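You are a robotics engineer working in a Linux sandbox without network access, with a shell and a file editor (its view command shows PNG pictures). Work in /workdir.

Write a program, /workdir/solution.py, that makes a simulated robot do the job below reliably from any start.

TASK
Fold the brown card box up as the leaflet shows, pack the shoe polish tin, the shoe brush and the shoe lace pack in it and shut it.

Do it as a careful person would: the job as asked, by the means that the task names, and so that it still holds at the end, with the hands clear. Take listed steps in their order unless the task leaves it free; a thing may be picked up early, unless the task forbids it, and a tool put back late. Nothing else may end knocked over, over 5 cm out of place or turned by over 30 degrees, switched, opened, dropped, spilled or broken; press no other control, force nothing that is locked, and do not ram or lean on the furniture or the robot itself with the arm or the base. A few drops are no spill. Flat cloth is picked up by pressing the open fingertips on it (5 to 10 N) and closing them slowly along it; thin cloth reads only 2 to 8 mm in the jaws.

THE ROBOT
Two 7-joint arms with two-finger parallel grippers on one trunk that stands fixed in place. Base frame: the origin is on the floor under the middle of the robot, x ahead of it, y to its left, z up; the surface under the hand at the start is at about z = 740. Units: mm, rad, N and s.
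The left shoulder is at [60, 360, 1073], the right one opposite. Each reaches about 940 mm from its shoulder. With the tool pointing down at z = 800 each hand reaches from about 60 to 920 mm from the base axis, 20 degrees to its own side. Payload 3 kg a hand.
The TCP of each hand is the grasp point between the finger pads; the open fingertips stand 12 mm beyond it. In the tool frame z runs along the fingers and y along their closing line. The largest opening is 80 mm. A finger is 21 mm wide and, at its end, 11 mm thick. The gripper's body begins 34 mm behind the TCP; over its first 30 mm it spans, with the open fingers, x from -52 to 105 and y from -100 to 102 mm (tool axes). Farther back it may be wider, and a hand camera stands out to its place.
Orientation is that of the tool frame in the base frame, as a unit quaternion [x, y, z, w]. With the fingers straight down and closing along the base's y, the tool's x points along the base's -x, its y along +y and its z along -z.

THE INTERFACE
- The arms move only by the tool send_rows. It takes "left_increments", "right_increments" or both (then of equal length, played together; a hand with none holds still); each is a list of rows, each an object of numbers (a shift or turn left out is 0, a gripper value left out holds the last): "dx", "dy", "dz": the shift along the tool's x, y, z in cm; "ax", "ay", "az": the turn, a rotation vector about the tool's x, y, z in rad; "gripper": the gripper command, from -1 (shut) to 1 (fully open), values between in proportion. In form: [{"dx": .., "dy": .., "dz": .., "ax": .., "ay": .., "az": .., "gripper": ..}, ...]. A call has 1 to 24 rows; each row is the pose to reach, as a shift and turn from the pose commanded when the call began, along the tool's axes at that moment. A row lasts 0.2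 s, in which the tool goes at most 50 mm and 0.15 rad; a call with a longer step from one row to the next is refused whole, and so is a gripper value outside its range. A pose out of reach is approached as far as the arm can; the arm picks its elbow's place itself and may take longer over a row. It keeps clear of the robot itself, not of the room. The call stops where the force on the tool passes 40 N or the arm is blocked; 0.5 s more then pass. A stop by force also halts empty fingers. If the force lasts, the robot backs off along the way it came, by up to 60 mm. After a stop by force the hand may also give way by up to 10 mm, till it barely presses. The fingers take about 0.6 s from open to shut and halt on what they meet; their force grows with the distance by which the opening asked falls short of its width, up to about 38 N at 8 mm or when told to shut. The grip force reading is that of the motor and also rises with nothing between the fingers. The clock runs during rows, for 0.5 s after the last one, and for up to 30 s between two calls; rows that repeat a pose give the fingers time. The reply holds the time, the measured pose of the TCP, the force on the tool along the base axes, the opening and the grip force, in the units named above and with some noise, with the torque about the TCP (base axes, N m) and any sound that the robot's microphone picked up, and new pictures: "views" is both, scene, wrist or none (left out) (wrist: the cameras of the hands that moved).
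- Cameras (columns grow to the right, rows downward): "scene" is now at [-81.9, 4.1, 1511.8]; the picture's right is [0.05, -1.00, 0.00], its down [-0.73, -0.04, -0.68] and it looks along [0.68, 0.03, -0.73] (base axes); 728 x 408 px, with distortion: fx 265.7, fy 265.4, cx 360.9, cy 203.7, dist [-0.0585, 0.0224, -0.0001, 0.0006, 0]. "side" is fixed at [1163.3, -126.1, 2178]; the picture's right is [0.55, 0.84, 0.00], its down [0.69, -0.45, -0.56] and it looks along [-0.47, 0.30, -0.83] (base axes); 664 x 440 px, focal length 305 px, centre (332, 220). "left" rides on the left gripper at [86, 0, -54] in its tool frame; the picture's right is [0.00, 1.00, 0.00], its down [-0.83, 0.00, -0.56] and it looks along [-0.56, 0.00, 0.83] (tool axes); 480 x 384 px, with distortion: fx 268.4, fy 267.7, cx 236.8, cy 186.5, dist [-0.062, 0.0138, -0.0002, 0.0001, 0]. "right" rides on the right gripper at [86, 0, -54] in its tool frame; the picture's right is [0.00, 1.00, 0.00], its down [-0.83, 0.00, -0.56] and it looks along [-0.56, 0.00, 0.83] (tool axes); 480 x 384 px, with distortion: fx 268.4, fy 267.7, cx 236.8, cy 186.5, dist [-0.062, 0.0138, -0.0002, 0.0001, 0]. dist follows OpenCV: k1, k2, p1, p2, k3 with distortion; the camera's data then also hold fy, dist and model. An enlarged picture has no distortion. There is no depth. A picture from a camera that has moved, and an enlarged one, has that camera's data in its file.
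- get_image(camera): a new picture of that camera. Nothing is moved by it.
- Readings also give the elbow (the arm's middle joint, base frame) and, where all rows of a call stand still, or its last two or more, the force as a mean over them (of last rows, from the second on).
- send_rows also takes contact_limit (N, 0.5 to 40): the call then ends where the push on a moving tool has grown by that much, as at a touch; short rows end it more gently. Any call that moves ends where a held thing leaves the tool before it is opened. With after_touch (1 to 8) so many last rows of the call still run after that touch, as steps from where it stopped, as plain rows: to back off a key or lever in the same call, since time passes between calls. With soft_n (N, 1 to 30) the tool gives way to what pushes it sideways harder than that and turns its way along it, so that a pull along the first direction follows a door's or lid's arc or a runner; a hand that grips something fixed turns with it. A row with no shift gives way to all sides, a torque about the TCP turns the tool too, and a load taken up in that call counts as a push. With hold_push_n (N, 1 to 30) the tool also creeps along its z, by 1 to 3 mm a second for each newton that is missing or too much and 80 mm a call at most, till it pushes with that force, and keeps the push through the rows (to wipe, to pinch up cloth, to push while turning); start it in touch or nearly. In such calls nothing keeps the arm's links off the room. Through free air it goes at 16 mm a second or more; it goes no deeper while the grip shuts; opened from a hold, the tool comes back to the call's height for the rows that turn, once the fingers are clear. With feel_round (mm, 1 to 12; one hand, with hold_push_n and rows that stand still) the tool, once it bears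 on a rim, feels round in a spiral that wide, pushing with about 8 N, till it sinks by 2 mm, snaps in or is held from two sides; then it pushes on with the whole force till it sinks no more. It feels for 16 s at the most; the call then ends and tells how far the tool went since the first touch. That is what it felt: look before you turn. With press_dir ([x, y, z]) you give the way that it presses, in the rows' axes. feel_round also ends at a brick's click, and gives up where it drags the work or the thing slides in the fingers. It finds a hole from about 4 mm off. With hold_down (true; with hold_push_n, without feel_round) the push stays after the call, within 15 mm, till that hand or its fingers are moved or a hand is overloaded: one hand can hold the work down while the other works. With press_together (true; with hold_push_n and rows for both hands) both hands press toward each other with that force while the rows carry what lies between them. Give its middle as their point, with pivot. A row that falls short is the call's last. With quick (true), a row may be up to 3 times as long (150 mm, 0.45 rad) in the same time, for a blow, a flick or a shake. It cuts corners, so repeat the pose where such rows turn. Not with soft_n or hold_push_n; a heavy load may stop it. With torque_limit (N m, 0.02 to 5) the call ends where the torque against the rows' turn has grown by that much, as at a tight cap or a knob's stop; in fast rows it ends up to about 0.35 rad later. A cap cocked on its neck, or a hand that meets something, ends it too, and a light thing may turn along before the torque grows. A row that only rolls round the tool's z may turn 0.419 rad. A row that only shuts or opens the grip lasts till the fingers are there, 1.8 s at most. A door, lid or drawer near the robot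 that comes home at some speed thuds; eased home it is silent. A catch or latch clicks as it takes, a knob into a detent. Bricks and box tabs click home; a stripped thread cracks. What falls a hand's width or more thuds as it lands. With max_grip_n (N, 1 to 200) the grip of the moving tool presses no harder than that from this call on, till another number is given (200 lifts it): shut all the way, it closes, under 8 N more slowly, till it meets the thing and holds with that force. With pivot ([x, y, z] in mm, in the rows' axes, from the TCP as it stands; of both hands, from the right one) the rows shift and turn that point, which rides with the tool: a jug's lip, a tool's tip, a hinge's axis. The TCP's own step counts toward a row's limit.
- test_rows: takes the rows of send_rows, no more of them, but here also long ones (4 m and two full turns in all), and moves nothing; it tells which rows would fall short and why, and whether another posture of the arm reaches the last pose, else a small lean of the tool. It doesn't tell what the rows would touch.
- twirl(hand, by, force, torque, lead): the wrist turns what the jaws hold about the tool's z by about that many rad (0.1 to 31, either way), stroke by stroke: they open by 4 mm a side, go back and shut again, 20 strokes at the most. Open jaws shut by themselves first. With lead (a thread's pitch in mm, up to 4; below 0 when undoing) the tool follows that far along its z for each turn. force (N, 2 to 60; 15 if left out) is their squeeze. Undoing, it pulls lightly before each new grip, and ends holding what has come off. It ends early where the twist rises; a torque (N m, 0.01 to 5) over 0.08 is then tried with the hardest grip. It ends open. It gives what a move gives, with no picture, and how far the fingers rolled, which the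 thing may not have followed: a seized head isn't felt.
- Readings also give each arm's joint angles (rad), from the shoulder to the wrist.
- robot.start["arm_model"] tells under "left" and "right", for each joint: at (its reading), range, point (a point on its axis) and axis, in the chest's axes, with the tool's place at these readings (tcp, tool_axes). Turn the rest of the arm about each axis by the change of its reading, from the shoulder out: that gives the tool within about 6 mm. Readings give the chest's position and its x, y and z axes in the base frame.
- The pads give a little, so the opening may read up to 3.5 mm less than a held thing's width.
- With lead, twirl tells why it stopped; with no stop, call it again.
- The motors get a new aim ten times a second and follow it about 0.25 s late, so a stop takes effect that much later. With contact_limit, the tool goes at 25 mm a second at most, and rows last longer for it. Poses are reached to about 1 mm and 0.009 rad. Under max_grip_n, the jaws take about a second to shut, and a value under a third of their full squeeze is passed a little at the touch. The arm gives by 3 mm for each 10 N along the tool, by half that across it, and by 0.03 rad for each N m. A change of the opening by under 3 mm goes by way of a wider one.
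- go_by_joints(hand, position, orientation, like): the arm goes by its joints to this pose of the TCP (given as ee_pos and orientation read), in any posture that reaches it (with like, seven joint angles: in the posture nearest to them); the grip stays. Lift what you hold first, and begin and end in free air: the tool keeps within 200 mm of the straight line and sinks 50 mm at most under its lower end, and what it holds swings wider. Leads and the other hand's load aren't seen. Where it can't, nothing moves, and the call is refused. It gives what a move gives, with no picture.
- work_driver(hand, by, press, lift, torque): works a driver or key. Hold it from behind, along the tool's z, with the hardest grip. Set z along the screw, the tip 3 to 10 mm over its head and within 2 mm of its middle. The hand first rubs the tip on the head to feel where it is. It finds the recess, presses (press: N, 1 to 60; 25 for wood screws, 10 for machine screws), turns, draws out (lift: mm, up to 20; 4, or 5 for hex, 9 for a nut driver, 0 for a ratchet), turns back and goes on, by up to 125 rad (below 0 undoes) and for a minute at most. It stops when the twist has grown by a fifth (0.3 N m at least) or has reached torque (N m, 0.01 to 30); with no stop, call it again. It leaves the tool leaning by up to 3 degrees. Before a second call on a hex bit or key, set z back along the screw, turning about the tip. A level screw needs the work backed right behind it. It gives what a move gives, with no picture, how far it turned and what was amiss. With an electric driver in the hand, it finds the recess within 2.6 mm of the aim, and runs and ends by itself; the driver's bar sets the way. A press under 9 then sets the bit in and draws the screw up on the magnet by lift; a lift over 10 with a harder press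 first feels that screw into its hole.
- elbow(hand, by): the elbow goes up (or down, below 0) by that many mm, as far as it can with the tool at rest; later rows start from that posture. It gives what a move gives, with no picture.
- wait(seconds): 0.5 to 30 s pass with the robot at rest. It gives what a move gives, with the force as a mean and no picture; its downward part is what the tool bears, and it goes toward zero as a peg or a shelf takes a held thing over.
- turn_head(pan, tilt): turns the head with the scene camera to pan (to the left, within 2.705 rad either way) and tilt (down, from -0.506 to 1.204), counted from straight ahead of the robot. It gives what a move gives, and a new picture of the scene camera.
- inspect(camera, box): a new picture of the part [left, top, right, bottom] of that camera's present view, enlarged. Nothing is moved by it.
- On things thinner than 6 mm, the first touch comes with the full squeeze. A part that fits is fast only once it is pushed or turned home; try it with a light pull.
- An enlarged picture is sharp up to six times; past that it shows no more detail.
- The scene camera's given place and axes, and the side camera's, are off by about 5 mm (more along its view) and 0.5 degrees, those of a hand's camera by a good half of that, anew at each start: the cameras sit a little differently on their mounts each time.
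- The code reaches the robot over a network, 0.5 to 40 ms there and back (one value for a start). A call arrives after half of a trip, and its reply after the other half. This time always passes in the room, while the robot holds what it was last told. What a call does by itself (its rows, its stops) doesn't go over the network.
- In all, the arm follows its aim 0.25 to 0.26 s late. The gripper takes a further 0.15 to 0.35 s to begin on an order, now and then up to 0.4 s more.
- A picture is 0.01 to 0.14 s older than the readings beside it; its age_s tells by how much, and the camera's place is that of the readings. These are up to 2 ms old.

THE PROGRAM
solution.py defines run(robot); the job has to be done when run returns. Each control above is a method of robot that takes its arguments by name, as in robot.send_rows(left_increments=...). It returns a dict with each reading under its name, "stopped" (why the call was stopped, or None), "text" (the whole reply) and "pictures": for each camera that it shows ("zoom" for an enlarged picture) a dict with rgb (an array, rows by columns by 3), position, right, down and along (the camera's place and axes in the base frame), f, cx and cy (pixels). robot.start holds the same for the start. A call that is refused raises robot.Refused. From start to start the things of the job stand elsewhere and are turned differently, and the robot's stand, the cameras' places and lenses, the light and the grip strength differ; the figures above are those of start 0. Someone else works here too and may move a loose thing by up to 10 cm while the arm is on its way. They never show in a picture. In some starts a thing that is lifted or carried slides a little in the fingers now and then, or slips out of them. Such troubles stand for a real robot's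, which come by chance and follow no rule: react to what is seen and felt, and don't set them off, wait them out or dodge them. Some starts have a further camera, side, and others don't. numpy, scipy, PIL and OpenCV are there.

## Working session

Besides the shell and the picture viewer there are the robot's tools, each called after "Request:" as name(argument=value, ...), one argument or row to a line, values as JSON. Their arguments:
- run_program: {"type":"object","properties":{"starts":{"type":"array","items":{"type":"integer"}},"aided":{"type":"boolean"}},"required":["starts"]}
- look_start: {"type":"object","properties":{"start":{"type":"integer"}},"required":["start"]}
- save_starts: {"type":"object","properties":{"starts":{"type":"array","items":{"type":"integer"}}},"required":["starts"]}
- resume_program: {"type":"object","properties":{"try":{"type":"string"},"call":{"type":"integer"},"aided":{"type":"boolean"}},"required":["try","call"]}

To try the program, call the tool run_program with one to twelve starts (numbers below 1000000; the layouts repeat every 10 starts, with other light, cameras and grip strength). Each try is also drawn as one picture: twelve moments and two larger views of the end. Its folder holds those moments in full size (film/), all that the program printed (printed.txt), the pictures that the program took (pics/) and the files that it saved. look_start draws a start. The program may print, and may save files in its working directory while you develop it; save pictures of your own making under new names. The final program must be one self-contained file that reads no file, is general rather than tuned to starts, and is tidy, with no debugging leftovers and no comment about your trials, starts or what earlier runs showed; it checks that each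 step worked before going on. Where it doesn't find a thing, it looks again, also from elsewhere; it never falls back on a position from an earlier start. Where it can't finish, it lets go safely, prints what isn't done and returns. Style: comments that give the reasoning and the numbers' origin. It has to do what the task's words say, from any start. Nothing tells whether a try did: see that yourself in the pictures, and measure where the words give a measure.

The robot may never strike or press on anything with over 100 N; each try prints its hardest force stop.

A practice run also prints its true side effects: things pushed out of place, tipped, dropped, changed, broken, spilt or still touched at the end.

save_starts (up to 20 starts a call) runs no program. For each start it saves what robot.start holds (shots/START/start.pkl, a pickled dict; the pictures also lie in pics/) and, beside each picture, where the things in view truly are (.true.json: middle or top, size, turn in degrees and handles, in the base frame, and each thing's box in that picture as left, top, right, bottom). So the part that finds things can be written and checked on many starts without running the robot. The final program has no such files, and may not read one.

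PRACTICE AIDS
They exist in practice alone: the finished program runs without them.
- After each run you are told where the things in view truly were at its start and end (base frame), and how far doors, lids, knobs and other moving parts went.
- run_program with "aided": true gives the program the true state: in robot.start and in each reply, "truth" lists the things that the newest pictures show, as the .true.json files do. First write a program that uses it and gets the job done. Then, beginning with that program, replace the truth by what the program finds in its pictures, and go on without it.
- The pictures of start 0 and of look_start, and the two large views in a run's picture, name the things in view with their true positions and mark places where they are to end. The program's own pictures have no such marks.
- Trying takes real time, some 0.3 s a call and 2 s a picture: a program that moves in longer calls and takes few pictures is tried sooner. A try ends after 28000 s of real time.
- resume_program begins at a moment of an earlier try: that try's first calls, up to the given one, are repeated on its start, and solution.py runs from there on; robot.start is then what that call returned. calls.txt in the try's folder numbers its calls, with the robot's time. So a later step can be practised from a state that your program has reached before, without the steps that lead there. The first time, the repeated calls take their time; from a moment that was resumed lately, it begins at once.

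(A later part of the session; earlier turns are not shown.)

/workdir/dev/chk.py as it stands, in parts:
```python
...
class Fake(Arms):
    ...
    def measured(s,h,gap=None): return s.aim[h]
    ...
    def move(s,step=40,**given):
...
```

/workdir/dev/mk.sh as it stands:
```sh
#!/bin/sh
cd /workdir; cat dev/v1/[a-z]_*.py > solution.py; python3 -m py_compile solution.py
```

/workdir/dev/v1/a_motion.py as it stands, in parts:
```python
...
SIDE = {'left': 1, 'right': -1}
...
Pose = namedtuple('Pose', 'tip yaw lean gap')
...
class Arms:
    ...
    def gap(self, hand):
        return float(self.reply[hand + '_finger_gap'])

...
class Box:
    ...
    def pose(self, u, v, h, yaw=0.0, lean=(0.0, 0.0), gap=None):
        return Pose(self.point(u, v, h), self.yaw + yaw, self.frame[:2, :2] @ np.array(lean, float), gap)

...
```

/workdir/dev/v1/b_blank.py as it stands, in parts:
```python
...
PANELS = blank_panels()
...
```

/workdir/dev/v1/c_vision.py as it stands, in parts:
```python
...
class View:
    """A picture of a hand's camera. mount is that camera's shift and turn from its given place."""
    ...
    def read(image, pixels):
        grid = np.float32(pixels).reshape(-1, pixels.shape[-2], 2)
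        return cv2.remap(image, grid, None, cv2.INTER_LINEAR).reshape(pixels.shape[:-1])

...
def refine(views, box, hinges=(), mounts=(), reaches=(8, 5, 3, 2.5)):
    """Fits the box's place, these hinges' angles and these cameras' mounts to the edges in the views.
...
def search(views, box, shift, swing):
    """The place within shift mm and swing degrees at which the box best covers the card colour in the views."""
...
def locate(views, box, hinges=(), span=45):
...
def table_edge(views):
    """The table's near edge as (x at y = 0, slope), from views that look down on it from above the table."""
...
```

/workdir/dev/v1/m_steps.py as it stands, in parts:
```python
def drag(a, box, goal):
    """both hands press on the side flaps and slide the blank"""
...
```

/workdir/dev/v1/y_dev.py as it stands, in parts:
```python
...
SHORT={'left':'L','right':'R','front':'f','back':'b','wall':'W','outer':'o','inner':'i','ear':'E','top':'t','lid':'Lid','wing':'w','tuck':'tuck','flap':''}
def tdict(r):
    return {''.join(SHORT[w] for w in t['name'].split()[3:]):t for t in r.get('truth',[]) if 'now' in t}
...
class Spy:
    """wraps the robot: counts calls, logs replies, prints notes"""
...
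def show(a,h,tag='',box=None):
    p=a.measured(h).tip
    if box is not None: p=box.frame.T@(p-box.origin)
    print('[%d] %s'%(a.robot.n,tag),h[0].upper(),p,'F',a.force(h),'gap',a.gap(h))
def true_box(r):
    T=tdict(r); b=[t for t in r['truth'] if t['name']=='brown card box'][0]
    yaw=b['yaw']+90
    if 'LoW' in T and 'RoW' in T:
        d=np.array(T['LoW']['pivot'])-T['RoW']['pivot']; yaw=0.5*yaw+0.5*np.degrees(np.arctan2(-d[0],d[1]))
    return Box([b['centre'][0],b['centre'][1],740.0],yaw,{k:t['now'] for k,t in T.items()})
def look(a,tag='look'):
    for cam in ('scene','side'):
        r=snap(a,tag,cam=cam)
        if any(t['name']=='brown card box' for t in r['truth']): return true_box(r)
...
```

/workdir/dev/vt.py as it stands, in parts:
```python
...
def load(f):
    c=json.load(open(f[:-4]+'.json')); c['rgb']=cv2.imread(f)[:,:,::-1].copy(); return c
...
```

```bash
cd /workdir; cat dev/v1/m_steps.py
```

```text
def drag(a, box, goal):
    """both hands press on the side flaps and slide the blank"""
    def at(b, hand, h):
        return b.pose(0, 150 * SIDE[hand], h, yaw=-b.yaw, gap=0)
    a.move(**{h: at(box, h, 60) for h in SIDE})
    a.move(**{h: at(box, h, 6) for h in SIDE})
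    a.move(step=4, **{h: at(box, h, -1.5) for h in SIDE})
    for h in SIDE: show(a, h, 'press')
    way = [Box(box.origin + (goal.origin - box.origin) * t, box.yaw + (goal.yaw - box.yaw) * t) for t in (0.25, 0.5, 0.75, 1)]
    a.move(step=5, **{h: [at(b, h, -1.5) for b in way] for h in SIDE})
    for h in SIDE: show(a, h, 'dragged')
    a.move(**{h: at(goal, h, 70) for h in SIDE})


PITCH = 36.0


def under_edge(box, crease, length, angle):
    """finger under the front edge of whatever turns about the crease at u"""
    edge = np.array([crease, 0.0]) + length * np.array([-cosd(angle), sind(angle)])
    slope = max(90 - PITCH, angle)
    u, h = edge + 16 * np.array([cosd(slope), -sind(slope)]) - 10.5 * np.array([cosd(PITCH), sind(PITCH)])
    return box.pose(u, -66, h, 0, (PITCH, 0), 0)


def push_front(box, theta, r=38):
    """finger pose that holds the front wall at theta, touching it r from the crease"""
    d = np.array([-cosd(theta), sind(theta)]); n = np.array([sind(theta), cosd(theta)])
    e = np.array([cosd(PITCH), sind(PITCH)])
    touch = np.array([-48.5, 1.0]) + r * d - 1.0 * n
    u, h = touch - 10.5 * e * np.clip(sind(theta + PITCH) * 4, -1, 1)
    return box.pose(u, -66, h, 0, (PITCH, 0), 0)


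def raise_front(a, box):
    back = lambda h: box.pose(68, 36, h, -180, (-20, 0), 56)
    hold = lambda h: box.pose(14, 44, h, -180, (-14, 0), 44)
    clear = box.pose(-116, -66, -24, 0, (PITCH, 0), 0)
    a.move(left=back(70), right=box.pose(-116, -120, 60, 0, (15, 0), 0))
    a.move(left=back(12), right=clear)
    a.move(step=5, left=back(-2.5))
    show(a, 'left', 'back', box)
    a.move(step=15, right=[under_edge(box, 48.5, 149, t) for t in (-2, 10, 25, 40, 56)])
    a.reply = a.robot.wait(seconds=2.5)
    show(a, 'right', 'pre', box); snap(a, 'pre')
    away = under_edge(box, 48.5, 149, 20)
    a.move(step=20, right=[under_edge(box, 48.5, 149, t) for t in (42, 30, 20)] + [away._replace(tip=away.tip + box.frame @ [-35, 0, -5]), clear._replace(tip=clear.tip + box.frame @ [-15, 0, 0])])
    snap(a, 'pre_rest')
    a.move(step=20, left=[back(45), hold(45), hold(25)])
    snap(a, 'free')
    a.move(step=6, left=hold(-3.5))
    show(a, 'left', 'hold', box); snap(a, 'hold')
    a.move(step=8, right=[clear] + [under_edge(box, -48.5, 52, t) for t in (0, 20, 40, 55)] + [push_front(box, t) for t in (75, 90, 105, 122)])
    snap(a, 'f122')
    for t in (134, 137, 140, 143, 146):
        a.move(step=5, right=[push_front(box, t)] * 3)
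        show(a, 'right', t, box)
        if np.linalg.norm(a.force('right')) > 3: break
    a.reply = a.robot.wait(seconds=3)
    show(a, 'right', 'over', box); snap(a, 'fover')
    a.move(step=12, right=[push_front(box, t, 40) for t in (120, 100, 65)])
    a.move(right=[box.pose(-90, -150, 100, -30, (10, 10), 0)])


def flap_hold(box, hand, h):
    s = SIDE[hand]
    return box.pose(0, 172 * s, h, -90 * s, (0, -10 * s), 64)


def push_back(box, theta, s=-1):
    d = np.array([cosd(theta), sind(theta)]); n = np.array([-sind(theta), cosd(theta)])
    lean = np.interp(theta, (20, 40), (48, 60))
    v = np.interp(theta, (20, 40), (-99, -92))
    ramp = 10.5 * sind(lean) + (117 + v + 10.5 * cosd(lean)) * cosd(lean) / sind(lean)
    reach = 11.5 * sind(theta) + max(ramp * cosd(theta), -9 * cosd(theta)) + 1
    u, h = np.array([48.5, 1.0]) + np.interp(theta, (20, 80, 140), (116, 98, 86)) * d - reach * n
    return box.pose(u, -v * s, max(h, 11.5), 90 * s, (0, -lean * s), 0)


def press(a, hand, touch, depth=6.5):
    """lands slowly at the pose where the fingertips just touch, then presses depth deeper"""
    at = lambda dz: touch._replace(tip=touch.tip + [0, 0, dz])
    a.move(step=12, **{hand: at(4)})
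    for attempt in range(3):
        a.move(step=2, **{hand: at(-depth)})
        if a.force(hand)[2] > 1.3 * depth and not a.reply['stopped']:
            break
    show(a, hand, 'press')


def raise_back(a, box):
    hold = lambda h: box.pose(-14, 20, h, 0, (0, 0), 50)
    under = push_back(box, 17)
    aside = under._replace(tip=under.tip + box.frame @ [0, -42, 0])
    a.move(right=[box.pose(60, -175, 90, -90, (0, 45), 0), aside._replace(tip=aside.tip + [0, 0, 22])])
    a.move(step=6, right=aside)
    a.move(step=15, right=under)
    a.move(left=[a.raised('left', 85), hold(85), hold(25)])
    press(a, 'left', hold(2))
    a.move(step=12, right=[push_back(box, t) for t in (25, 35, 50, 65, 78)])
    a.reply = a.robot.wait(seconds=1.5)
    a.move(step=20, right=[push_back(box, t) for t in (60, 45, 33)])
    a.move(left=[hold(75), flap_hold(box, 'left', 75)])
    finish_back(a, box)


def lead_back(box, theta, gap=80, s=-1):
    """open hand astride the right wing, the rear pad holding the lid at theta"""
    d = np.array([cosd(theta), sind(theta)]); n = np.array([-sind(theta), cosd(theta)])
    lean = np.interp(theta, (35, 60), (60, 72))
    v = np.interp(theta, (35, 60), (-97, -90))
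    ramp = 10.5 * sind(lean) + (117 + v + 10.5 * cosd(lean)) * cosd(lean) / sind(lean)
    u, h = np.array([48.5, 1.0]) + np.interp(theta, (20, 80, 140), (116, 104, 98)) * d - n
    return box.pose(u - gap / 2, -v * s, h - np.interp(theta, (75, 105), (ramp, -10)), 90 * s, (0, -lean * s), gap)


def aside(box, pose, dv):
    return pose._replace(tip=pose.tip + box.frame @ [0, dv, 0])


def finish_back(a, box):
    a.move(right=aside(box, a.aim['right'], -45))
    a.move(right=aside(box, lead_back(box, 32), -45))
    a.grip('right', 80)
    press(a, 'left', flap_hold(box, 'left', 3.8), 8)
    expect(bW=(38, 45, 60, 75, 90, 105, 120))
    a.move(step=15, right=[lead_back(box, t) for t in (32, 45, 60, 75, 90, 105, 120)])
    show(a, 'right', '120', box); snap(a, 'b120')
    expect(bW=(132, 140))
    a.move(step=15, right=[lead_back(box, t) for t in (132, 143)])
    show(a, 'right', '143', box); snap(a, 'b143')
    a.move(step=15, right=[lead_back(box, t) for t in (148,)])
    a.reply = a.robot.wait(seconds=7)
    show(a, 'right', '148', box); snap(a, 'b148'); wsnap(a, 'b148', 'right')
    expect(bW=(130, 115, 100, 90, 81))
    a.move(step=20, right=[lead_back(box, t) for t in (130, 115, 100, 90, 75)])
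    a.move(right=aside(box, a.aim['right'], -70))


def fold_ears(a, box, hand):
    s, other = SIDE[hand], OTHER[hand]
    def at(u, v, gap, h=12, lean=42):
        return box.pose(u, v * s, h, 90 * s, (0, -lean * s), gap)
    def post(u, v, h=15, lean=0):
        return box.pose(u, v * s, h, 0, (lean, 0), 0)
    a.move(**{hand: at(28, 170, 80, 70), other: flap_hold(box, other, 60)})
    a.move(**{hand: at(28, 145, 80, 32), other: flap_hold(box, other, 20)})
    press(a, other, flap_hold(box, other, 3.8), 8)
    a.move(step=8, **{hand: at(28, 120, 80)})
    expect(hand, sbE=[15])
    a.grip(hand, 30)
    expect(hand, sbE=[42, 70, 90])
    a.move(step=8, **{hand: [at(12, 108, 30), at(4, 96, 30, 16, 52)] + [at(4, 86, 30, 23, 60)] * 5})
    expect(hand, sbE=[47])
    a.move(step=25, **{hand: [at(0, 125, 30, 26, 56), at(0, 150, 30, 30), at(-76, 150, 0, 30)]})
    expect(hand, sfE=[0, 25, 50, 72])
    a.move(step=8, **{hand: [at(-76, 120, 0), at(-48, 118, 0), at(-33, 108, 0), at(-25, 96, 0, 14, 48)] + [at(-25, 96, 0, 14, 48)] * 3})
    show(a, hand, 'hook', box); snap(a, 'hook')
    expect(hand, sfE=[36])
    a.move(step=25, **{hand: [at(-42, 128, 0, 18), at(-68, 165, 0, 55, 20), post(-68, 165, 55, 10), post(20, 155, 45, 16)]})
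    a.move(step=12, **{hand: [post(20, 132, 15, 16)]})
    expect(hand, sbE=[50, 70, 100, 125, 150])
    a.move(step=8, **{hand: [post(20, 120, 15, 16), post(9, 102, 15, 16), post(8, 82, 15, 16), post(13, 66, 15, 16), post(23, 56, 15, 16)]})
    a.reply = a.robot.wait(seconds=2.5)
    show(a, hand, 'bover', box); snap(a, 'bover')
    expect(hand, sbE=[120, 83])
    a.move(step=15, **{hand: [post(10, 70, 15, 16), post(6, 112, 17, 16)]})
    a.move(step=20, **{hand: [post(0, 148, 20), post(-32, 148)]})
    expect(hand, sfE=[36, 52, 82, 105, 125, 150])
    a.move(step=8, **{hand: [post(-36, 126), post(-25, 112), post(-14, 94), post(-12, 76), post(-15, 66), post(-24, 56)]})
    a.reply = a.robot.wait(seconds=2.5)
    show(a, hand, 'fover', box); snap(a, 'fover')
    expect(hand, sfE=[120, 83])
    a.move(step=15, **{hand: [post(-12, 70), post(-10, 112)]})
    a.move(**{hand: post(-10, 170, 70), other: flap_hold(box, other, 60)})


def front_pinch(box, hand, angle, r, gap, lean=28):
    """fingers astride the front wall standing at angle, tips r from its crease"""
    s = SIDE[hand]
    upright = box.pose(-48.5, 52 * s, 1 + r, -90 * s, (0, -lean * s), gap)
    spin = turn(box.frame[:, 1] * np.radians(angle - 90))
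    pivot = box.point(-48.5, 0, 1)
    return pose_from(hand, pivot + spin @ (upright.tip - pivot), spin @ axes(upright), gap)


def pitched(box, hand, pose, u, h, degrees):
    spin = turn(box.frame[:, 1] * np.radians(degrees))
    pivot = box.point(u, 0, h)
    return pose_from(hand, pivot + spin @ (pose.tip - pivot), spin @ axes(pose), pose.gap)


def wing_pinch(box, hand, angle, out, gap, lean=66):
    s = SIDE[hand]
    return pitched(box, hand, box.pose(48.5, (82 + out) * s, 110, 90 * s, (0, -lean * s), gap), 48.5, 1, 90 - angle)


def roll_in(a, box, hand, u=-7):
    s = SIDE[hand]
    def fork(w, h, tilt, gap):
        """fingers along v, the inner pad's tip corner at w inside the side crease"""
        w, h = np.array([w, h]) - gap / 2 * np.array([cosd(tilt), sind(tilt)])
        return box.pose(u, (81 - w) * s, h, 0, (0, -tilt * s), gap)
    a.move(**{hand: [box.pose(-10, 215 * s, 60, 45 * s, (0, -35 * s), 34), fork(-115, 62, 27, 34)]})
    expect(hand, soW=[45, 60, 83])
    a.move(step=14, **{hand: [fork(-72, 60, 27, 34), fork(-42, 76, 27, 34), fork(-12, 84, 25, 34)]})
    snap(a, 't0')
    expect(hand, soW=[90], sWt=[20, 46], siW=[10, 15])
    a.move(step=8, **{hand: [fork(10, 80, 25, 34), fork(23, 68, 25, 34)]})
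    expect(hand, sWt=[65], siW=[23])
    a.move(step=6, **{hand: [fork(28, 56, 25, 34)]})
    show(a, hand, 't90', box); snap(a, 't90')
    expect(hand, sWt=[75], siW=[35, 65])
    a.move(step=6, **{hand: [fork(30, 43, 15, 34), fork(31, 26, 0, 34)]})
    show(a, hand, 't130', box); snap(a, 't130')
    a.move(step=3, **{hand: [fork(28, 26, 0, 34)]})
    a.grip(hand, 22)
    expect(hand, sWt=[80], siW=[75, 85])
    a.move(step=5, **{hand: [fork(19, 24, 0, 22), fork(18, 13, 0, 22)]})
    show(a, hand, 't160', box); snap(a, 't160')
    a.move(step=3, **{hand: [fork(13.5, 13, 0, 22)]})
    a.grip(hand, 4)
    show(a, hand, 'shut', box); snap(a, 'shut')
    a.move(step=1.5, **{hand: [fork(13.5, -3, 0, 4)] * 3})
    for attempt in range(12):
        show(a, hand, 'down %s' % a.reply.get('heard'), box)
        if a.reply.get('heard'):
            break
        more = np.clip((28 - a.force(hand)[2]) / 2.2, -2, 3)
        a.move(step=1, **{hand: [a.raised(hand, -more)] * 15})
    snap(a, 'click')
    a.grip(hand, 40); snap(a, 'open')
    a.move(**{hand: [box.pose(u, 79 * s, 75, 0, (0, 0), 40), box.pose(-75, 180 * s, 90, 0, (0, 0), 40)]})


def raise_side(a, box, hand, first):
    s, other = SIDE[hand], OTHER[hand]
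    def scoop(alpha, r, lean):
        """side posture, the upper tip corner on the flap's outside r from the side crease"""
        w, h = np.array([-r * cosd(alpha) - sind(alpha), 1 + r * sind(alpha) - cosd(alpha)]) - 10.5 * np.array([cosd(lean), sind(lean)])
        return box.pose(-22, (81 - w) * s, h, 90 * s, (0, -lean * s), 0)
    def low(v, h):
        return box.pose(-22, v * s, h, 90 * s, (0, -36 * s), 0)
    front = 80 if first else 86
    if first:
        behind = lead_back(box, 64, 80, s)
        a.move(**{other: front_pinch(box, other, 76, 90, 36), hand: [box.pose(-68, 190 * s, 70, 0, (0, 0), 80), box.pose(-68, 190 * s, 70, 90 * s, (0, -40 * s), 80), aside(box, behind, 70 * s)]})
        a.move(step=15, **{other: front_pinch(box, other, 76, 35, 36), hand: behind})
        print('pinch', a.grip(other, 0))
        expect(bW=[80, 91, 91, 91, 80], fW=[80])
        a.move(step=10, **{other: front_pinch(box, other, 80, 35, 0), hand: [lead_back(box, t, 80, s) for t in (80, 97, 97, 97, 72)]})
        a.move(**{hand: [aside(box, a.aim[hand], 70 * s), low(210, 60)]})
    else:
        a.grip(hand, 30)
        a.move(**{hand: [front_pinch(box, hand, 86, 75, 30), box.pose(-68, 190 * s, 80, -90 * s, (0, -10 * s), 30), box.pose(-68, 210 * s, 70, 90 * s, (0, -36 * s), 0), low(210, 60)],
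                  other: [a.aim[other], box.pose(-75, -180 * s, 90, 90 * s, (0, 20 * s), 36), front_pinch(box, other, 86, 90, 36)]})
        a.move(step=15, **{other: front_pinch(box, other, 86, 35, 36)})
        print('pinch', a.grip(other, 0))
    a.move(step=15, **{hand: low(210, 13)})
    held = front_pinch(box, other, front, 35, 0)
    a.move(step=5, **{other: [box.rolled(other, held, -81 * s, t * s) for t in (4, 8)]})
    a.move(step=12, **{hand: low(172, 13)})
    a.move(step=8, **{other: [box.rolled(other, held, -81 * s, 4 * s), held], hand: [low(172, 18), scoop(15, 86, 42)]})
    snap(a, 'under')
    expect(hand, soW=[30, 45, 60, 75, 90], sfE=90, sbE=90)
    a.move(step=10, **{hand: [scoop(30, 80, 52), scoop(45, 72, 58), scoop(60, 60, 60), scoop(75, 42, 60), scoop(90, 32, 61)]})
    expect(fW=[86])
    a.move(step=5, **{other: front_pinch(box, other, 86, 35, 0)})
    a.reply = a.robot.wait(seconds=1)
    show(a, hand, 'up', box); snap(a, 'up')
    expect(hand, soW=[70, 48, 45])
    a.move(step=20, **{hand: [scoop(70, 44, 60), scoop(48, 70, 60), box.pose(-22, 190 * s, 45, 90 * s, (0, -55 * s), 0)]})


def put_in(a, box, hand, thing, width, u, v, height, tilt=0, drop=1.5):
    s = SIDE[hand]
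    (x, y), yaw = thing
    yaw = (yaw + 90 + 60 * s) % 180 - 90 - 60 * s
    x, y = np.array([x, y]) + (-3 - u) * np.array([cosd(yaw), sind(yaw)])
    def over(h, gap):
        return Pose(np.array([x, y, box.origin[2] + h]), yaw, np.zeros(2), gap)
    gate = lambda gap, h=85: box.pose(-8, 205 * s, h, 0, (0, 0), gap)
    at = lambda h, gap: box.pose(-3, v, h, 0, (0, -tilt * s), gap)
    a.move(**{hand: [gate(width + 20), over(75, width + 20)]})
    a.move(step=15, **{hand: [over(30, width + 20), over(height, width + 20)]})
    print('grip', a.grip(hand, 0, max_grip_n=20))
    if not a.move(step=25, **{hand: [over(30, 0), gate(0, 30), gate(0), at(85, 0)]}):
        a.move(**{hand: a.raised(hand, 60, 50)})
        return False
    a.move(step=12, **{hand: [at(height + drop + 10, 0)]})
    a.move(step=3, **{hand: [at(height + 2 + drop, 0)]})
    show(a, hand, 'down', box)
    a.grip(hand, width + 8, max_grip_n=200)
    a.move(step=20, **{hand: at(75, width + 8)})
    where(a, box)
    return True


def make_room(a, box, hand):
    at = lambda h, gap: box.pose(-4, 2, h, 0, (0, -3 * SIDE[hand]), gap)
    a.move(**{hand: [at(75, 0)] * 3})
    a.move(step=12, **{hand: at(13, 0)})
    a.move(**{hand: [at(13, g) for g in np.linspace(6, 36, 6)] + [at(13, 36)] * 3})
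    show(a, hand, 'room', box)
    a.move(**{hand: [at(13, 20)] * 3 + [at(75, 20), box.pose(-45, 230 * SIDE[hand], 75, 0, (0, 0), 20)]})
    where(a, box)


HINGE = np.array([54.0, 53.2])
ACROSS = 0


def ray(angle):
    return np.array([cosd(angle), sind(angle)])


def on_lid(box, hand, theta, along, ahead, v, yaw, lean, gap):
    s = SIDE[hand]
    upright = box.pose(HINGE[0] - ahead, v * s, HINGE[1] + along, yaw * s, (0, -lean * s), gap)
    return pitched(box, hand, upright, *HINGE, 90 - theta)


def at_wing(box, hand, along, pad, out, gap):
    return on_lid(box, hand, 84, along, pad - gap / 2, 73 + out, 90, 76, gap)


def at_tuck(box, hand, pad, out, gap):
    return on_lid(box, hand, 84, 95 + out, pad - gap / 2, ACROSS, -90, 0, gap)


def way_to_tuck(box, hand):
    s = SIDE[hand]
    return [box.pose(-45, 210 * s, 170, 0, (0, 0), 50), box.pose(0, 160 * s, 215, -90 * s, (0, 0), 50), at_tuck(box, hand, 25, 65, 50)]


def way_to_wing(box, hand):
    s = SIDE[hand]
    return [box.pose(-45, 230 * s, 120, 90 * s, (0, -30 * s), 80), at_wing(box, hand, 60, -22, 92, 80)]


def hold_tuck(a, box, hand):
    a.move(step=20, **{hand: at_tuck(box, hand, 25, 15, 50)})
    print('tuck pinch', a.grip(hand, 0))


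def fold_wing(a, box, hand, along, gap):
    at = lambda *place: at_wing(box, hand, *place)
    a.move(step=20, **{hand: at(60, -20, 29, 80)})
    expect(hand, sw=[24, 54, 82, 110, 136])
    a.move(step=8, **{hand: [at(60, 2, 28, 80), at(60, 16, 20, 80), at(60, 24, 6, 80), at(along, 24, -9, 80), at(along, 20, -19, 80)]})
    expect(hand, sw=[136, 152])
    a.move(step=5, **{hand: [at(along, 20, -19, 28)] + [at(along, gap - 1, -19, gap)] * 4})
    show(a, hand, 'wing', box); snap(a, 'wpinch')


def leave_wing(a, box, hand, along):
    expect(hand, sw=[100, 89])
    a.move(step=5, **{hand: [at_wing(box, hand, along, 50, -19, 80)] * 3})
    a.move(step=25, **{hand: [at_wing(box, hand, 60, 50, 20, 80), at_wing(box, hand, 60, 30, 92, 80)]})
    snap(a, 'wleft')


def fold_tuck(a, box, hand):
    at = lambda *place: at_tuck(box, hand, *place)
    corner = HINGE + 95 * ray(84)
    held = at(0, 15, 0)
    expect(tuck=[20, 40, 65, 65, 40])
    a.move(step=10, **{hand: [pitched(box, hand, held, *corner, -t) for t in (20, 40, 65, 65, 65, 65, 38)]})
    a.grip(hand, 20)
    snap(a, 'bent')
    expect(tuck=[33])
    a.move(**{hand: [pitched(box, hand, at(10, 55, 20), *corner, -35), at(14, 58, 60)]})
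    expect(tuck=[40, 54, 82, 106])
    a.move(step=6, **{hand: [at(16, 36, 60), at(20, 22, 60), at(30, 8, 60), at(34, -6, 60)]})
    a.move(step=3, **{hand: at(34, -6, 41)})
    show(a, hand, 'corner', box); snap(a, 'corner')


def close_lid(a, box, hand):
    s = SIDE[hand]
    gap = 41
    def carry(theta, slant):
        pitch = theta - 90 - slant
        u, h = HINGE + 89.5 * ray(theta) + min(34, gap * cosd(slant) - 1) * ray(theta + 90) + gap / 2 * ray(pitch)
        return box.pose(u, ACROSS * s, h, -90 * s, (pitch, 0), gap)
    def on_top(theta, pitch):
        u, h = HINGE + 63 * ray(theta) + ray(theta - 90) - gap / 2 * ray(pitch)
        return box.pose(u, ACROSS * s, h, -90 * s, (pitch, 0), gap)
    for ts in (((95, 12), (105, 24)), ((115, 31), (135, 34)), ((146, 36), (157, 39))):
        expect(Lid=[t - 84 for t, _ in ts])
        a.move(step=6, **{hand: [carry(*t) for t in ts]})
        show(a, hand, ts[-1], box); snap(a, 'carry')
    expect(Lid=[79, 86], tuck=[92, 88])
    a.move(step=4, **{hand: [on_top(163, 17), on_top(170, 8)]})
    show(a, hand, 'in', box); snap(a, 'in')
    expect(Lid=[96], tuck=[88])
    a.move(step=3, **{hand: [on_top(180, -10)]})
    show(a, hand, 'flat', box); snap(a, 'flat')
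    for k in range(4):
        a.move(step=1, **{hand: [a.raised(hand, -2)] * 6})
        show(a, hand, 'pressed', box)
        if a.force(hand)[2] > 5: break
    a.reply = a.robot.wait(seconds=4); snap(a, 'pressed')
    a.move(step=4, **{hand: a.raised(hand, 40)})
    snap(a, 'left')
    a.move(**{hand: [a.raised(hand, 60), box.pose(-20, 230 * s, 170, -45 * s, (0, 0), 70)]})
    snap(a, 'away')
    a.reply = a.robot.wait(seconds=20)
    snap(a, 'end')


def shut(a, box):
    a.move(right=way_to_tuck(box, 'right'), left=[box.pose(-45, 230, 100, 0, (0, 0), 80)] + way_to_wing(box, 'left'))
    hold_tuck(a, box, 'right')
    fold_wing(a, box, 'left', 60, 8.5)
    leave_wing(a, box, 'left', 60)
    a.grip('right', 50)
    a.move(right=way_to_tuck(box, 'right')[::-1], left=[a.aim['left']] + way_to_wing(box, 'left')[::-1])
    a.move(left=way_to_tuck(box, 'left'), right=way_to_wing(box, 'right'))
    hold_tuck(a, box, 'left')
    fold_wing(a, box, 'right', 40, 13)
    fold_tuck(a, box, 'left')
    leave_wing(a, box, 'right', 40)
    close_lid(a, box, 'left')
```

```bash
cd /workdir; cat dev/v1/y_dev.py dev/v1/z_run.py; echo -----; cat dev/vis.py; echo -----; cat /tmp/t.py; echo ----; ls runs | tail -5; ls shots | head -30
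```

```text
import pickle, time
np.set_printoptions(precision=1, suppress=True, linewidth=200)
SHORT={'left':'L','right':'R','front':'f','back':'b','wall':'W','outer':'o','inner':'i','ear':'E','top':'t','lid':'Lid','wing':'w','tuck':'tuck','flap':''}
def tdict(r):
    return {''.join(SHORT[w] for w in t['name'].split()[3:]):t for t in r.get('truth',[]) if 'now' in t}
def truth(r,only=None):
    out=['%s=%.0f'%(k,t['now']) for k,t in sorted(tdict(r).items()) if (k in only if only else abs(t['now'])>0.5)]
    for t in r.get('truth',[]):
        if t['name']=='brown card box': out.insert(0,'box%s y%.0f t%s'%([int(x) for x in t['centre']],t['yaw']+90,t['tilt']))
    return ' '.join(out)
def proj(c,P):
    d=np.asarray(P,float)-c['position']; z=d@c['along']
    return np.array([c['f']*(d@c['right'])/z+c['cx'],c['f']*(d@c['down'])/z+c['cy']])
class Spy:
    """wraps the robot: counts calls, logs replies, prints notes"""
    def __init__(s,r,n0=0): s._r=r; s.start=r.start; s.Refused=r.Refused; s.n=n0; s.log=[]; s.cams={}; s.k=0; s.only=None
    def __getattr__(s,name):
        f=getattr(s._r,name)
        def g(**kw):
            r=f(**kw); s.n+=1
            s.log.append((s.n,name,{k:v for k,v in kw.items()},{k:v for k,v in r.items() if k!='pictures'})); pickle.dump(s.log,open('log.pkl','wb'))
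            if name in('send_rows','wait'):
                notes=[l[:230] for l in r['text'].split('\n') if l.strip() and (l.split(':')[0] not in r or 'heard' in l or 'reach' in l or 'ound' in l) and 'joints allow' not in l and 'icture' not in l]
                if notes or r['stopped']: print('   NOTE',s.n,r['stopped'],notes)
            return r
        return g
CAM9={}
def snap(a,tag,P=(595,10,790),cam='scene',w=125):
    s=a.robot
    if cam not in s.cams: s.cams[cam]=(s.start.get('pictures',{}).get(cam) or s.get_image(camera=cam)['pictures'][cam])
    c=s.cams[cam]
    if cam=='side': w=w*0.8
    u=proj(c,P); h=w*c['rgb'].shape[0]/c['rgb'].shape[1]
    r=s.inspect(camera=cam,box=[int(u[0]-w/2),int(u[1]-h/2),int(u[0]+w/2),int(u[1]+h/2)])
    s.k+=1
    cv2.imwrite('s%02d_%s.png'%(s.k,tag),r['pictures']['zoom']['rgb'][:,:,::-1])
    print('[%d] %s'%(s.n,tag),truth(r,s.only))
    return r
def wsnap(a,tag,hand):
    s=a.robot; r=s.get_image(camera=hand); s.k+=1
    cv2.imwrite('s%02d_%s.png'%(s.k,tag),r['pictures'][hand]['rgb'][:,:,::-1])
    print('[%d] %s'%(s.n,tag),truth(r,s.only))
    return r
def show(a,h,tag='',box=None):
    p=a.measured(h).tip
    if box is not None: p=box.frame.T@(p-box.origin)
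    print('[%d] %s'%(a.robot.n,tag),h[0].upper(),p,'F',a.force(h),'gap',a.gap(h))
def true_box(r):
    T=tdict(r); b=[t for t in r['truth'] if t['name']=='brown card box'][0]
    yaw=b['yaw']+90
    if 'LoW' in T and 'RoW' in T:
        d=np.array(T['LoW']['pivot'])-T['RoW']['pivot']; yaw=0.5*yaw+0.5*np.degrees(np.arctan2(-d[0],d[1]))
    return Box([b['centre'][0],b['centre'][1],740.0],yaw,{k:t['now'] for k,t in T.items()})
def look(a,tag='look'):
    for cam in ('scene','side'):
        r=snap(a,tag,cam=cam)
        if any(t['name']=='brown card box' for t in r['truth']): return true_box(r)
def expect(*a,**k): pass
def peek(a,box,u,v,h,tag='peek',w=24,cam='scene'):
    return snap(a,tag,P=box.point(u,v,h),w=w,cam=cam)
def things(a):
    out={}
    for cam in ('scene','side'):
        for t in a.robot.get_image(camera=cam)['truth']:
            if t['name'].startswith('shoe'): out[t['name'].split()[1]]=(t['centre'][:2],t['yaw'])
        if len(out)==3: break
    return out
def where(a,box):
    r=snap(a,'where')
    b=[t for t in r['truth'] if t['name']=='brown card box']
    if b: box=true_box(r)
    print('   ',' '.join('%s %s y%.0f'%(t['name'].split()[1],box.frame.T@(np.array(t['centre'])-box.origin),t['yaw']-box.yaw) for t in r['truth'] if t['name'].startswith('shoe')))

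def run(robot):
    a=Arms(Spy(robot,250))
    a.reply=a.robot.wait(seconds=1.5)
    a.aim={h:a.measured(h,a.gap(h)) for h in SIDE}
    box=look(a)
    a.robot.only=['Lid','tuck','LLidw','RLidw','bW','fW']
    make_room(a,box,'right')
    put_in(a,box,'left',((624,334),-86),50,-3,2,10,0,14)
    box=look(a)
    shut(a,box)
-----
"""offline helpers for the vision code"""
import glob,numpy as np,cv2,pickle,json,time
np.set_printoptions(precision=1,suppress=True,linewidth=200)
exec(''.join(open(f).read() for f in sorted(glob.glob('/workdir/dev/v1/[a-x]_*.py'))),globals())
class R0:
    def __init__(s,r): s.start=r
def mkview(r,hand,mount=None):
    a=Arms(R0(r)); v=View(r['pictures'][hand],hand,np.zeros(6) if mount is None else mount,{h:a.measured(h,a.gap(h)) for h in SIDE}); v.rgb=r['pictures'][hand]['rgb']; return v
def overlay(v,box,k=2):
    im=cv2.resize(v.rgb[:,:,::-1],None,fx=k,fy=k,interpolation=cv2.INTER_CUBIC)
    m=cv2.resize(v.free,None,fx=k,fy=k)<0.5; im[m]=im[m]*0.6+np.array([60,0,0])*.4
    e=edges(v,box)
    if len(e.panel):
        off,good=matched(v,e,2.5)
        for p,o,g,f in zip(e.pixel,e.outline,good,off):
            c=((0,255,0) if o else (255,255,0)) if g and abs(f)<1.5 else (0,0,255)
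            cv2.circle(im,tuple(int(round(x)) for x in (p+.5)*k-.5),1,c,-1)
    return im
def tile(ims,cols,f='/tmp/m.png'):
    ims=list(ims)
    while len(ims)%cols: ims.append(ims[0]*0)
    cv2.imwrite(f,np.vstack([np.hstack(ims[i:i+cols]) for i in range(0,len(ims),cols)]))
-----
import sys; sys.path.insert(0,'/workdir/dev')
from vis import *
for i in range(0,20):
    S=pickle.load(open(f'/workdir/shots/{i}/start.pkl','rb'))
    T={}
    for c in S['pictures']:
        J=json.load(open(f'/workdir/shots/{i}/pics/000_{c}.true.json')); J=J if isinstance(J,list) else J.get('things',J)
        T.update({t['name']:t for t in J})
    M={h:np.zeros(6) for h in SIDE}
    V=[mkview(S,h,M[h]) for h in SIDE]
    b=T['brown card box']
    r,q=refine(V,Box([*b['centre'][:2],740],b['yaw']+90),mounts=list(M.values()),reaches=(10,8,5,3,2.5)); t0=time.time()
    out=[]
    for n,tn in (('lace pack','shoe lace pack'),('brush','shoe brush'),('tin','shoe polish tin')):
        for v in V:
            p=spot(v,r,n)
            if p is not None:
                d=p-[*T[tn]['centre'][:2],T[tn]['yaw']]; d[2]=(d[2]+90)%180-90 if n!='tin' else 0
                out.append('%s/%s%s'%(n[:4],v.hand[0],d))
    print(i,np.array(table_edge(V) or 0)*[1,100],' '.join(out),'%.1f'%(time.time()-t0))
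----
039_start9
040_start9
041_start9
042_start9
043_start9
0
1
10
11
12
13
14
15
16
17
18
19
2
3
4
5
6
7
8
9
```

View /workdir/start0/pics/000_scene.png

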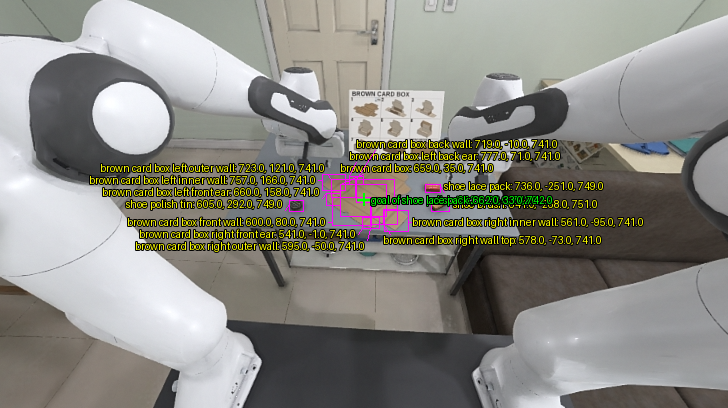

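```bash
cd /workdir; python3 - <<'E'
import re
p='dev/v1/y_dev.py'; s=open(p).read()
s=s.replace("def look(a,tag='look'):","def tlook(a,tag='look'):")
s=s.replace("""            if name in('send_rows','wait'):""","""            if any(h in r.get('pictures',{}) for h in SIDE): pickle.dump(r,open('rep_%03d.pkl'%s.n,'wb'))
            if name in('send_rows','wait'):""")
s+='''
def versus(a,box,tag='',share=0):
    """prints the vision result beside the truth"""
    r=a.reply; name=lambda k:''.join(SHORT[w] for w in k.split())+('W' if k in('front','back') or k.endswith(('outer','inner')) else '')
    T=tdict(r); out='[%d] t%.0f %s box %s y%.1f q%.2f'%(a.robot.n,r['time_s'],tag,box.origin[:2],box.yaw,share)
    if any(t['name']=='brown card box' for t in r.get('truth',[])):
        b=true_box(r); out+=' err %s %.1f'%(box.origin[:2]-b.origin[:2],box.yaw-b.yaw)
    alias={'Ltop':'LWt','Lt':'LWt','Rt':'RWt','Lw':'LLidw','Rw':'RLidw'}
    for k in PANELS:
        n=alias.get(name(k),name(k)); t=T.get(n,{}).get('now'); e=box.angles.get(k,0)
        if k!='base' and (abs(e)>3 or abs(t or 0)>3): out+=' %s=%.0f(%s)'%(n,e,'?' if t is None else '%.0f'%t)
    print(out)
'''
open(p,'w').write(s)
E
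python3 - <<'E'
import json
J=json.load(open('/workdir/shots/0/pics/000_scene.true.json'))
J=J if isinstance(J,list) else J.get('things',J)
for t in J: print(t['name'], {k:v for k,v in t.items() if k in('centre','now','size','yaw')})
E
cat > dev/v1/d_eyes.py <<'E'


class Eyes:
    def __init__(self, arms):
        self.arms = arms
        self.mounts = {hand: np.zeros(6) for hand in SIDE}

    def views(self):
        """The hands' pictures in the newest reply."""
        a = self.arms
        poses = {hand: a.measured(hand, a.gap(hand)) for hand in SIDE}
        return [View(picture, hand, self.mounts[hand], poses) for hand, picture in a.reply['pictures'].items() if hand in SIDE]

    def visit(self, **ways):
        ways = {hand: [way] if isinstance(way, Pose) else list(way) for hand, way in ways.items()}
        legs = max(len(way) for way in ways.values()) + 2
        self.arms.move(views='wrist', **{hand: way + way[-1:] * (legs - len(way)) for hand, way in ways.items()})
        return self.views()

    def survey(self):
        views = self.views()
        box = search(views, Box([640, 0, TABLE], 0), 160, 70)
        box, share = refine(views, box, reaches=(12, 8, 5))
        versus(self.arms, box, 'start', share)
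        stand = Box(box.origin, 0)
        views += self.visit(**{hand: stand.pose(-40, 130 * s, 190, 0, gap=0) for hand, s in SIDE.items()})
        across = self.visit(**{hand: stand.pose(40, 110 * s, 190, -90 * s, gap=0) for hand, s in SIDE.items()})
        box, share = refine(views + across, box, mounts=list(self.mounts.values()), reaches=(12, 8, 5, 3, 2.5))
        versus(self.arms, box, 'survey', share)
        self.edge = table_edge(across)
        print('mounts', *self.mounts.values(), 'edge', self.edge and np.array(self.edge) * [1, 100])
        return box
E
python3 - <<'E'
p='/workdir/dev/v1/m_steps.py'; s=open(p).read()
i=s.index('def drag('); j=s.index('PITCH = 36.0')
new='''def drag(a, eyes, box, goal):
    """both hands press on the side flaps and slide the blank"""
    def at(b, hand, h):
        return b.pose(0, 150 * SIDE[hand], h, yaw=-b.yaw, gap=0)
    a.move(**{h: [at(box, h, 150), at(box, h, 25)] for h in SIDE})
    a.move(step=8, **{h: at(box, h, 6) for h in SIDE})
    a.move(step=3, **{h: at(box, h, -1.5) for h in SIDE})
    for h in SIDE: show(a, h, 'press')
    shift, swing = 1.08 * (goal.origin - box.origin), 1.08 * (goal.yaw - box.yaw)
    way = [Box(box.origin + shift * [t, min(1, 2 * t), 0], box.yaw + swing * t) for t in np.arange(1, 9) / 8]
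    a.move(step=5, **{h: [at(b, h, -1.5) for b in way] for h in SIDE})
    for h in SIDE: show(a, h, 'dragged')
    a.move(step=15, **{h: at(way[-1], h, 30) for h in SIDE})
    views = eyes.visit(**{h: goal.pose(-20, 130 * s, 190, 0, gap=0) for h, s in SIDE.items()})
    box, share = locate(views, goal)
    versus(a, box, 'dragged', share)
    return box


'''
open(p,'w').write(s[:i]+new+s[j:])
E
cat > dev/v1/z_run.py <<'E'

def run(robot):
    a=Arms(Spy(robot,0)); eyes=Eyes(a)
    box=eyes.survey()
    goal=Box([584,15,740],0)
    box=drag(a,eyes,box,goal)
    if np.abs(box.origin-goal.origin).max()>4 or abs(box.yaw)>2.5: box=drag(a,eyes,box,goal)
    eyes.visit(**{h: Pose(np.array([660,290*s,740+140.]),0,np.zeros(2),70) for h,s in SIDE.items()})
    eyes.visit(**{h: Pose(np.array([660,290*s,740+140.]),-70*s,np.zeros(2),70) for h,s in SIDE.items()})
E
sh dev/mk.sh; python3 -c "import solution"
```

```text
brown card box {'centre': [659.0, 35.0, 741.0], 'size': [161.0, 97.0, 2.0], 'yaw': -127.0}
shoe polish tin {'centre': [605.0, 292.0, 749.0], 'size': [50.0, 50.0, 19.0], 'yaw': -121.0}
brown card box inside {'size': [122.0, 71.0], 'yaw': -127.0}
shoe brush {'centre': [641.0, -268.0, 751.0], 'size': [80.0, 26.0, 23.0], 'yaw': -54.0}
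shoe lace pack {'centre': [736.0, -251.0, 749.0], 'size': [60.0, 30.0, 18.0], 'yaw': -92.0}
brown card box left front ear {'centre': [660.0, 158.0, 741.0], 'now': -0.0}
brown card box front wall {'centre': [600.0, 80.0, 741.0], 'now': 0.0}
brown card box left outer wall {'centre': [723.0, 121.0, 741.0], 'now': -0.0}
brown card box left wall top {'centre': [740.0, 144.0, 741.0], 'now': -0.0}
brown card box left inner wall {'centre': [757.0, 166.0, 741.0], 'now': -0.0}
brown card box right front ear {'centre': [541.0, -1.0, 741.0], 'now': -0.0}
brown card box right inner wall {'centre': [561.0, -95.0, 741.0], 'now': -0.0}
brown card box right wall top {'centre': [578.0, -73.0, 741.0], 'now': -0.0}
brown card box left back ear {'centre': [777.0, 71.0, 741.0], 'now': 0.0}
brown card box right outer wall {'centre': [595.0, -50.0, 741.0], 'now': -0.0}
brown card box back wall {'centre': [719.0, -10.0, 741.0], 'now': -0.0}
```

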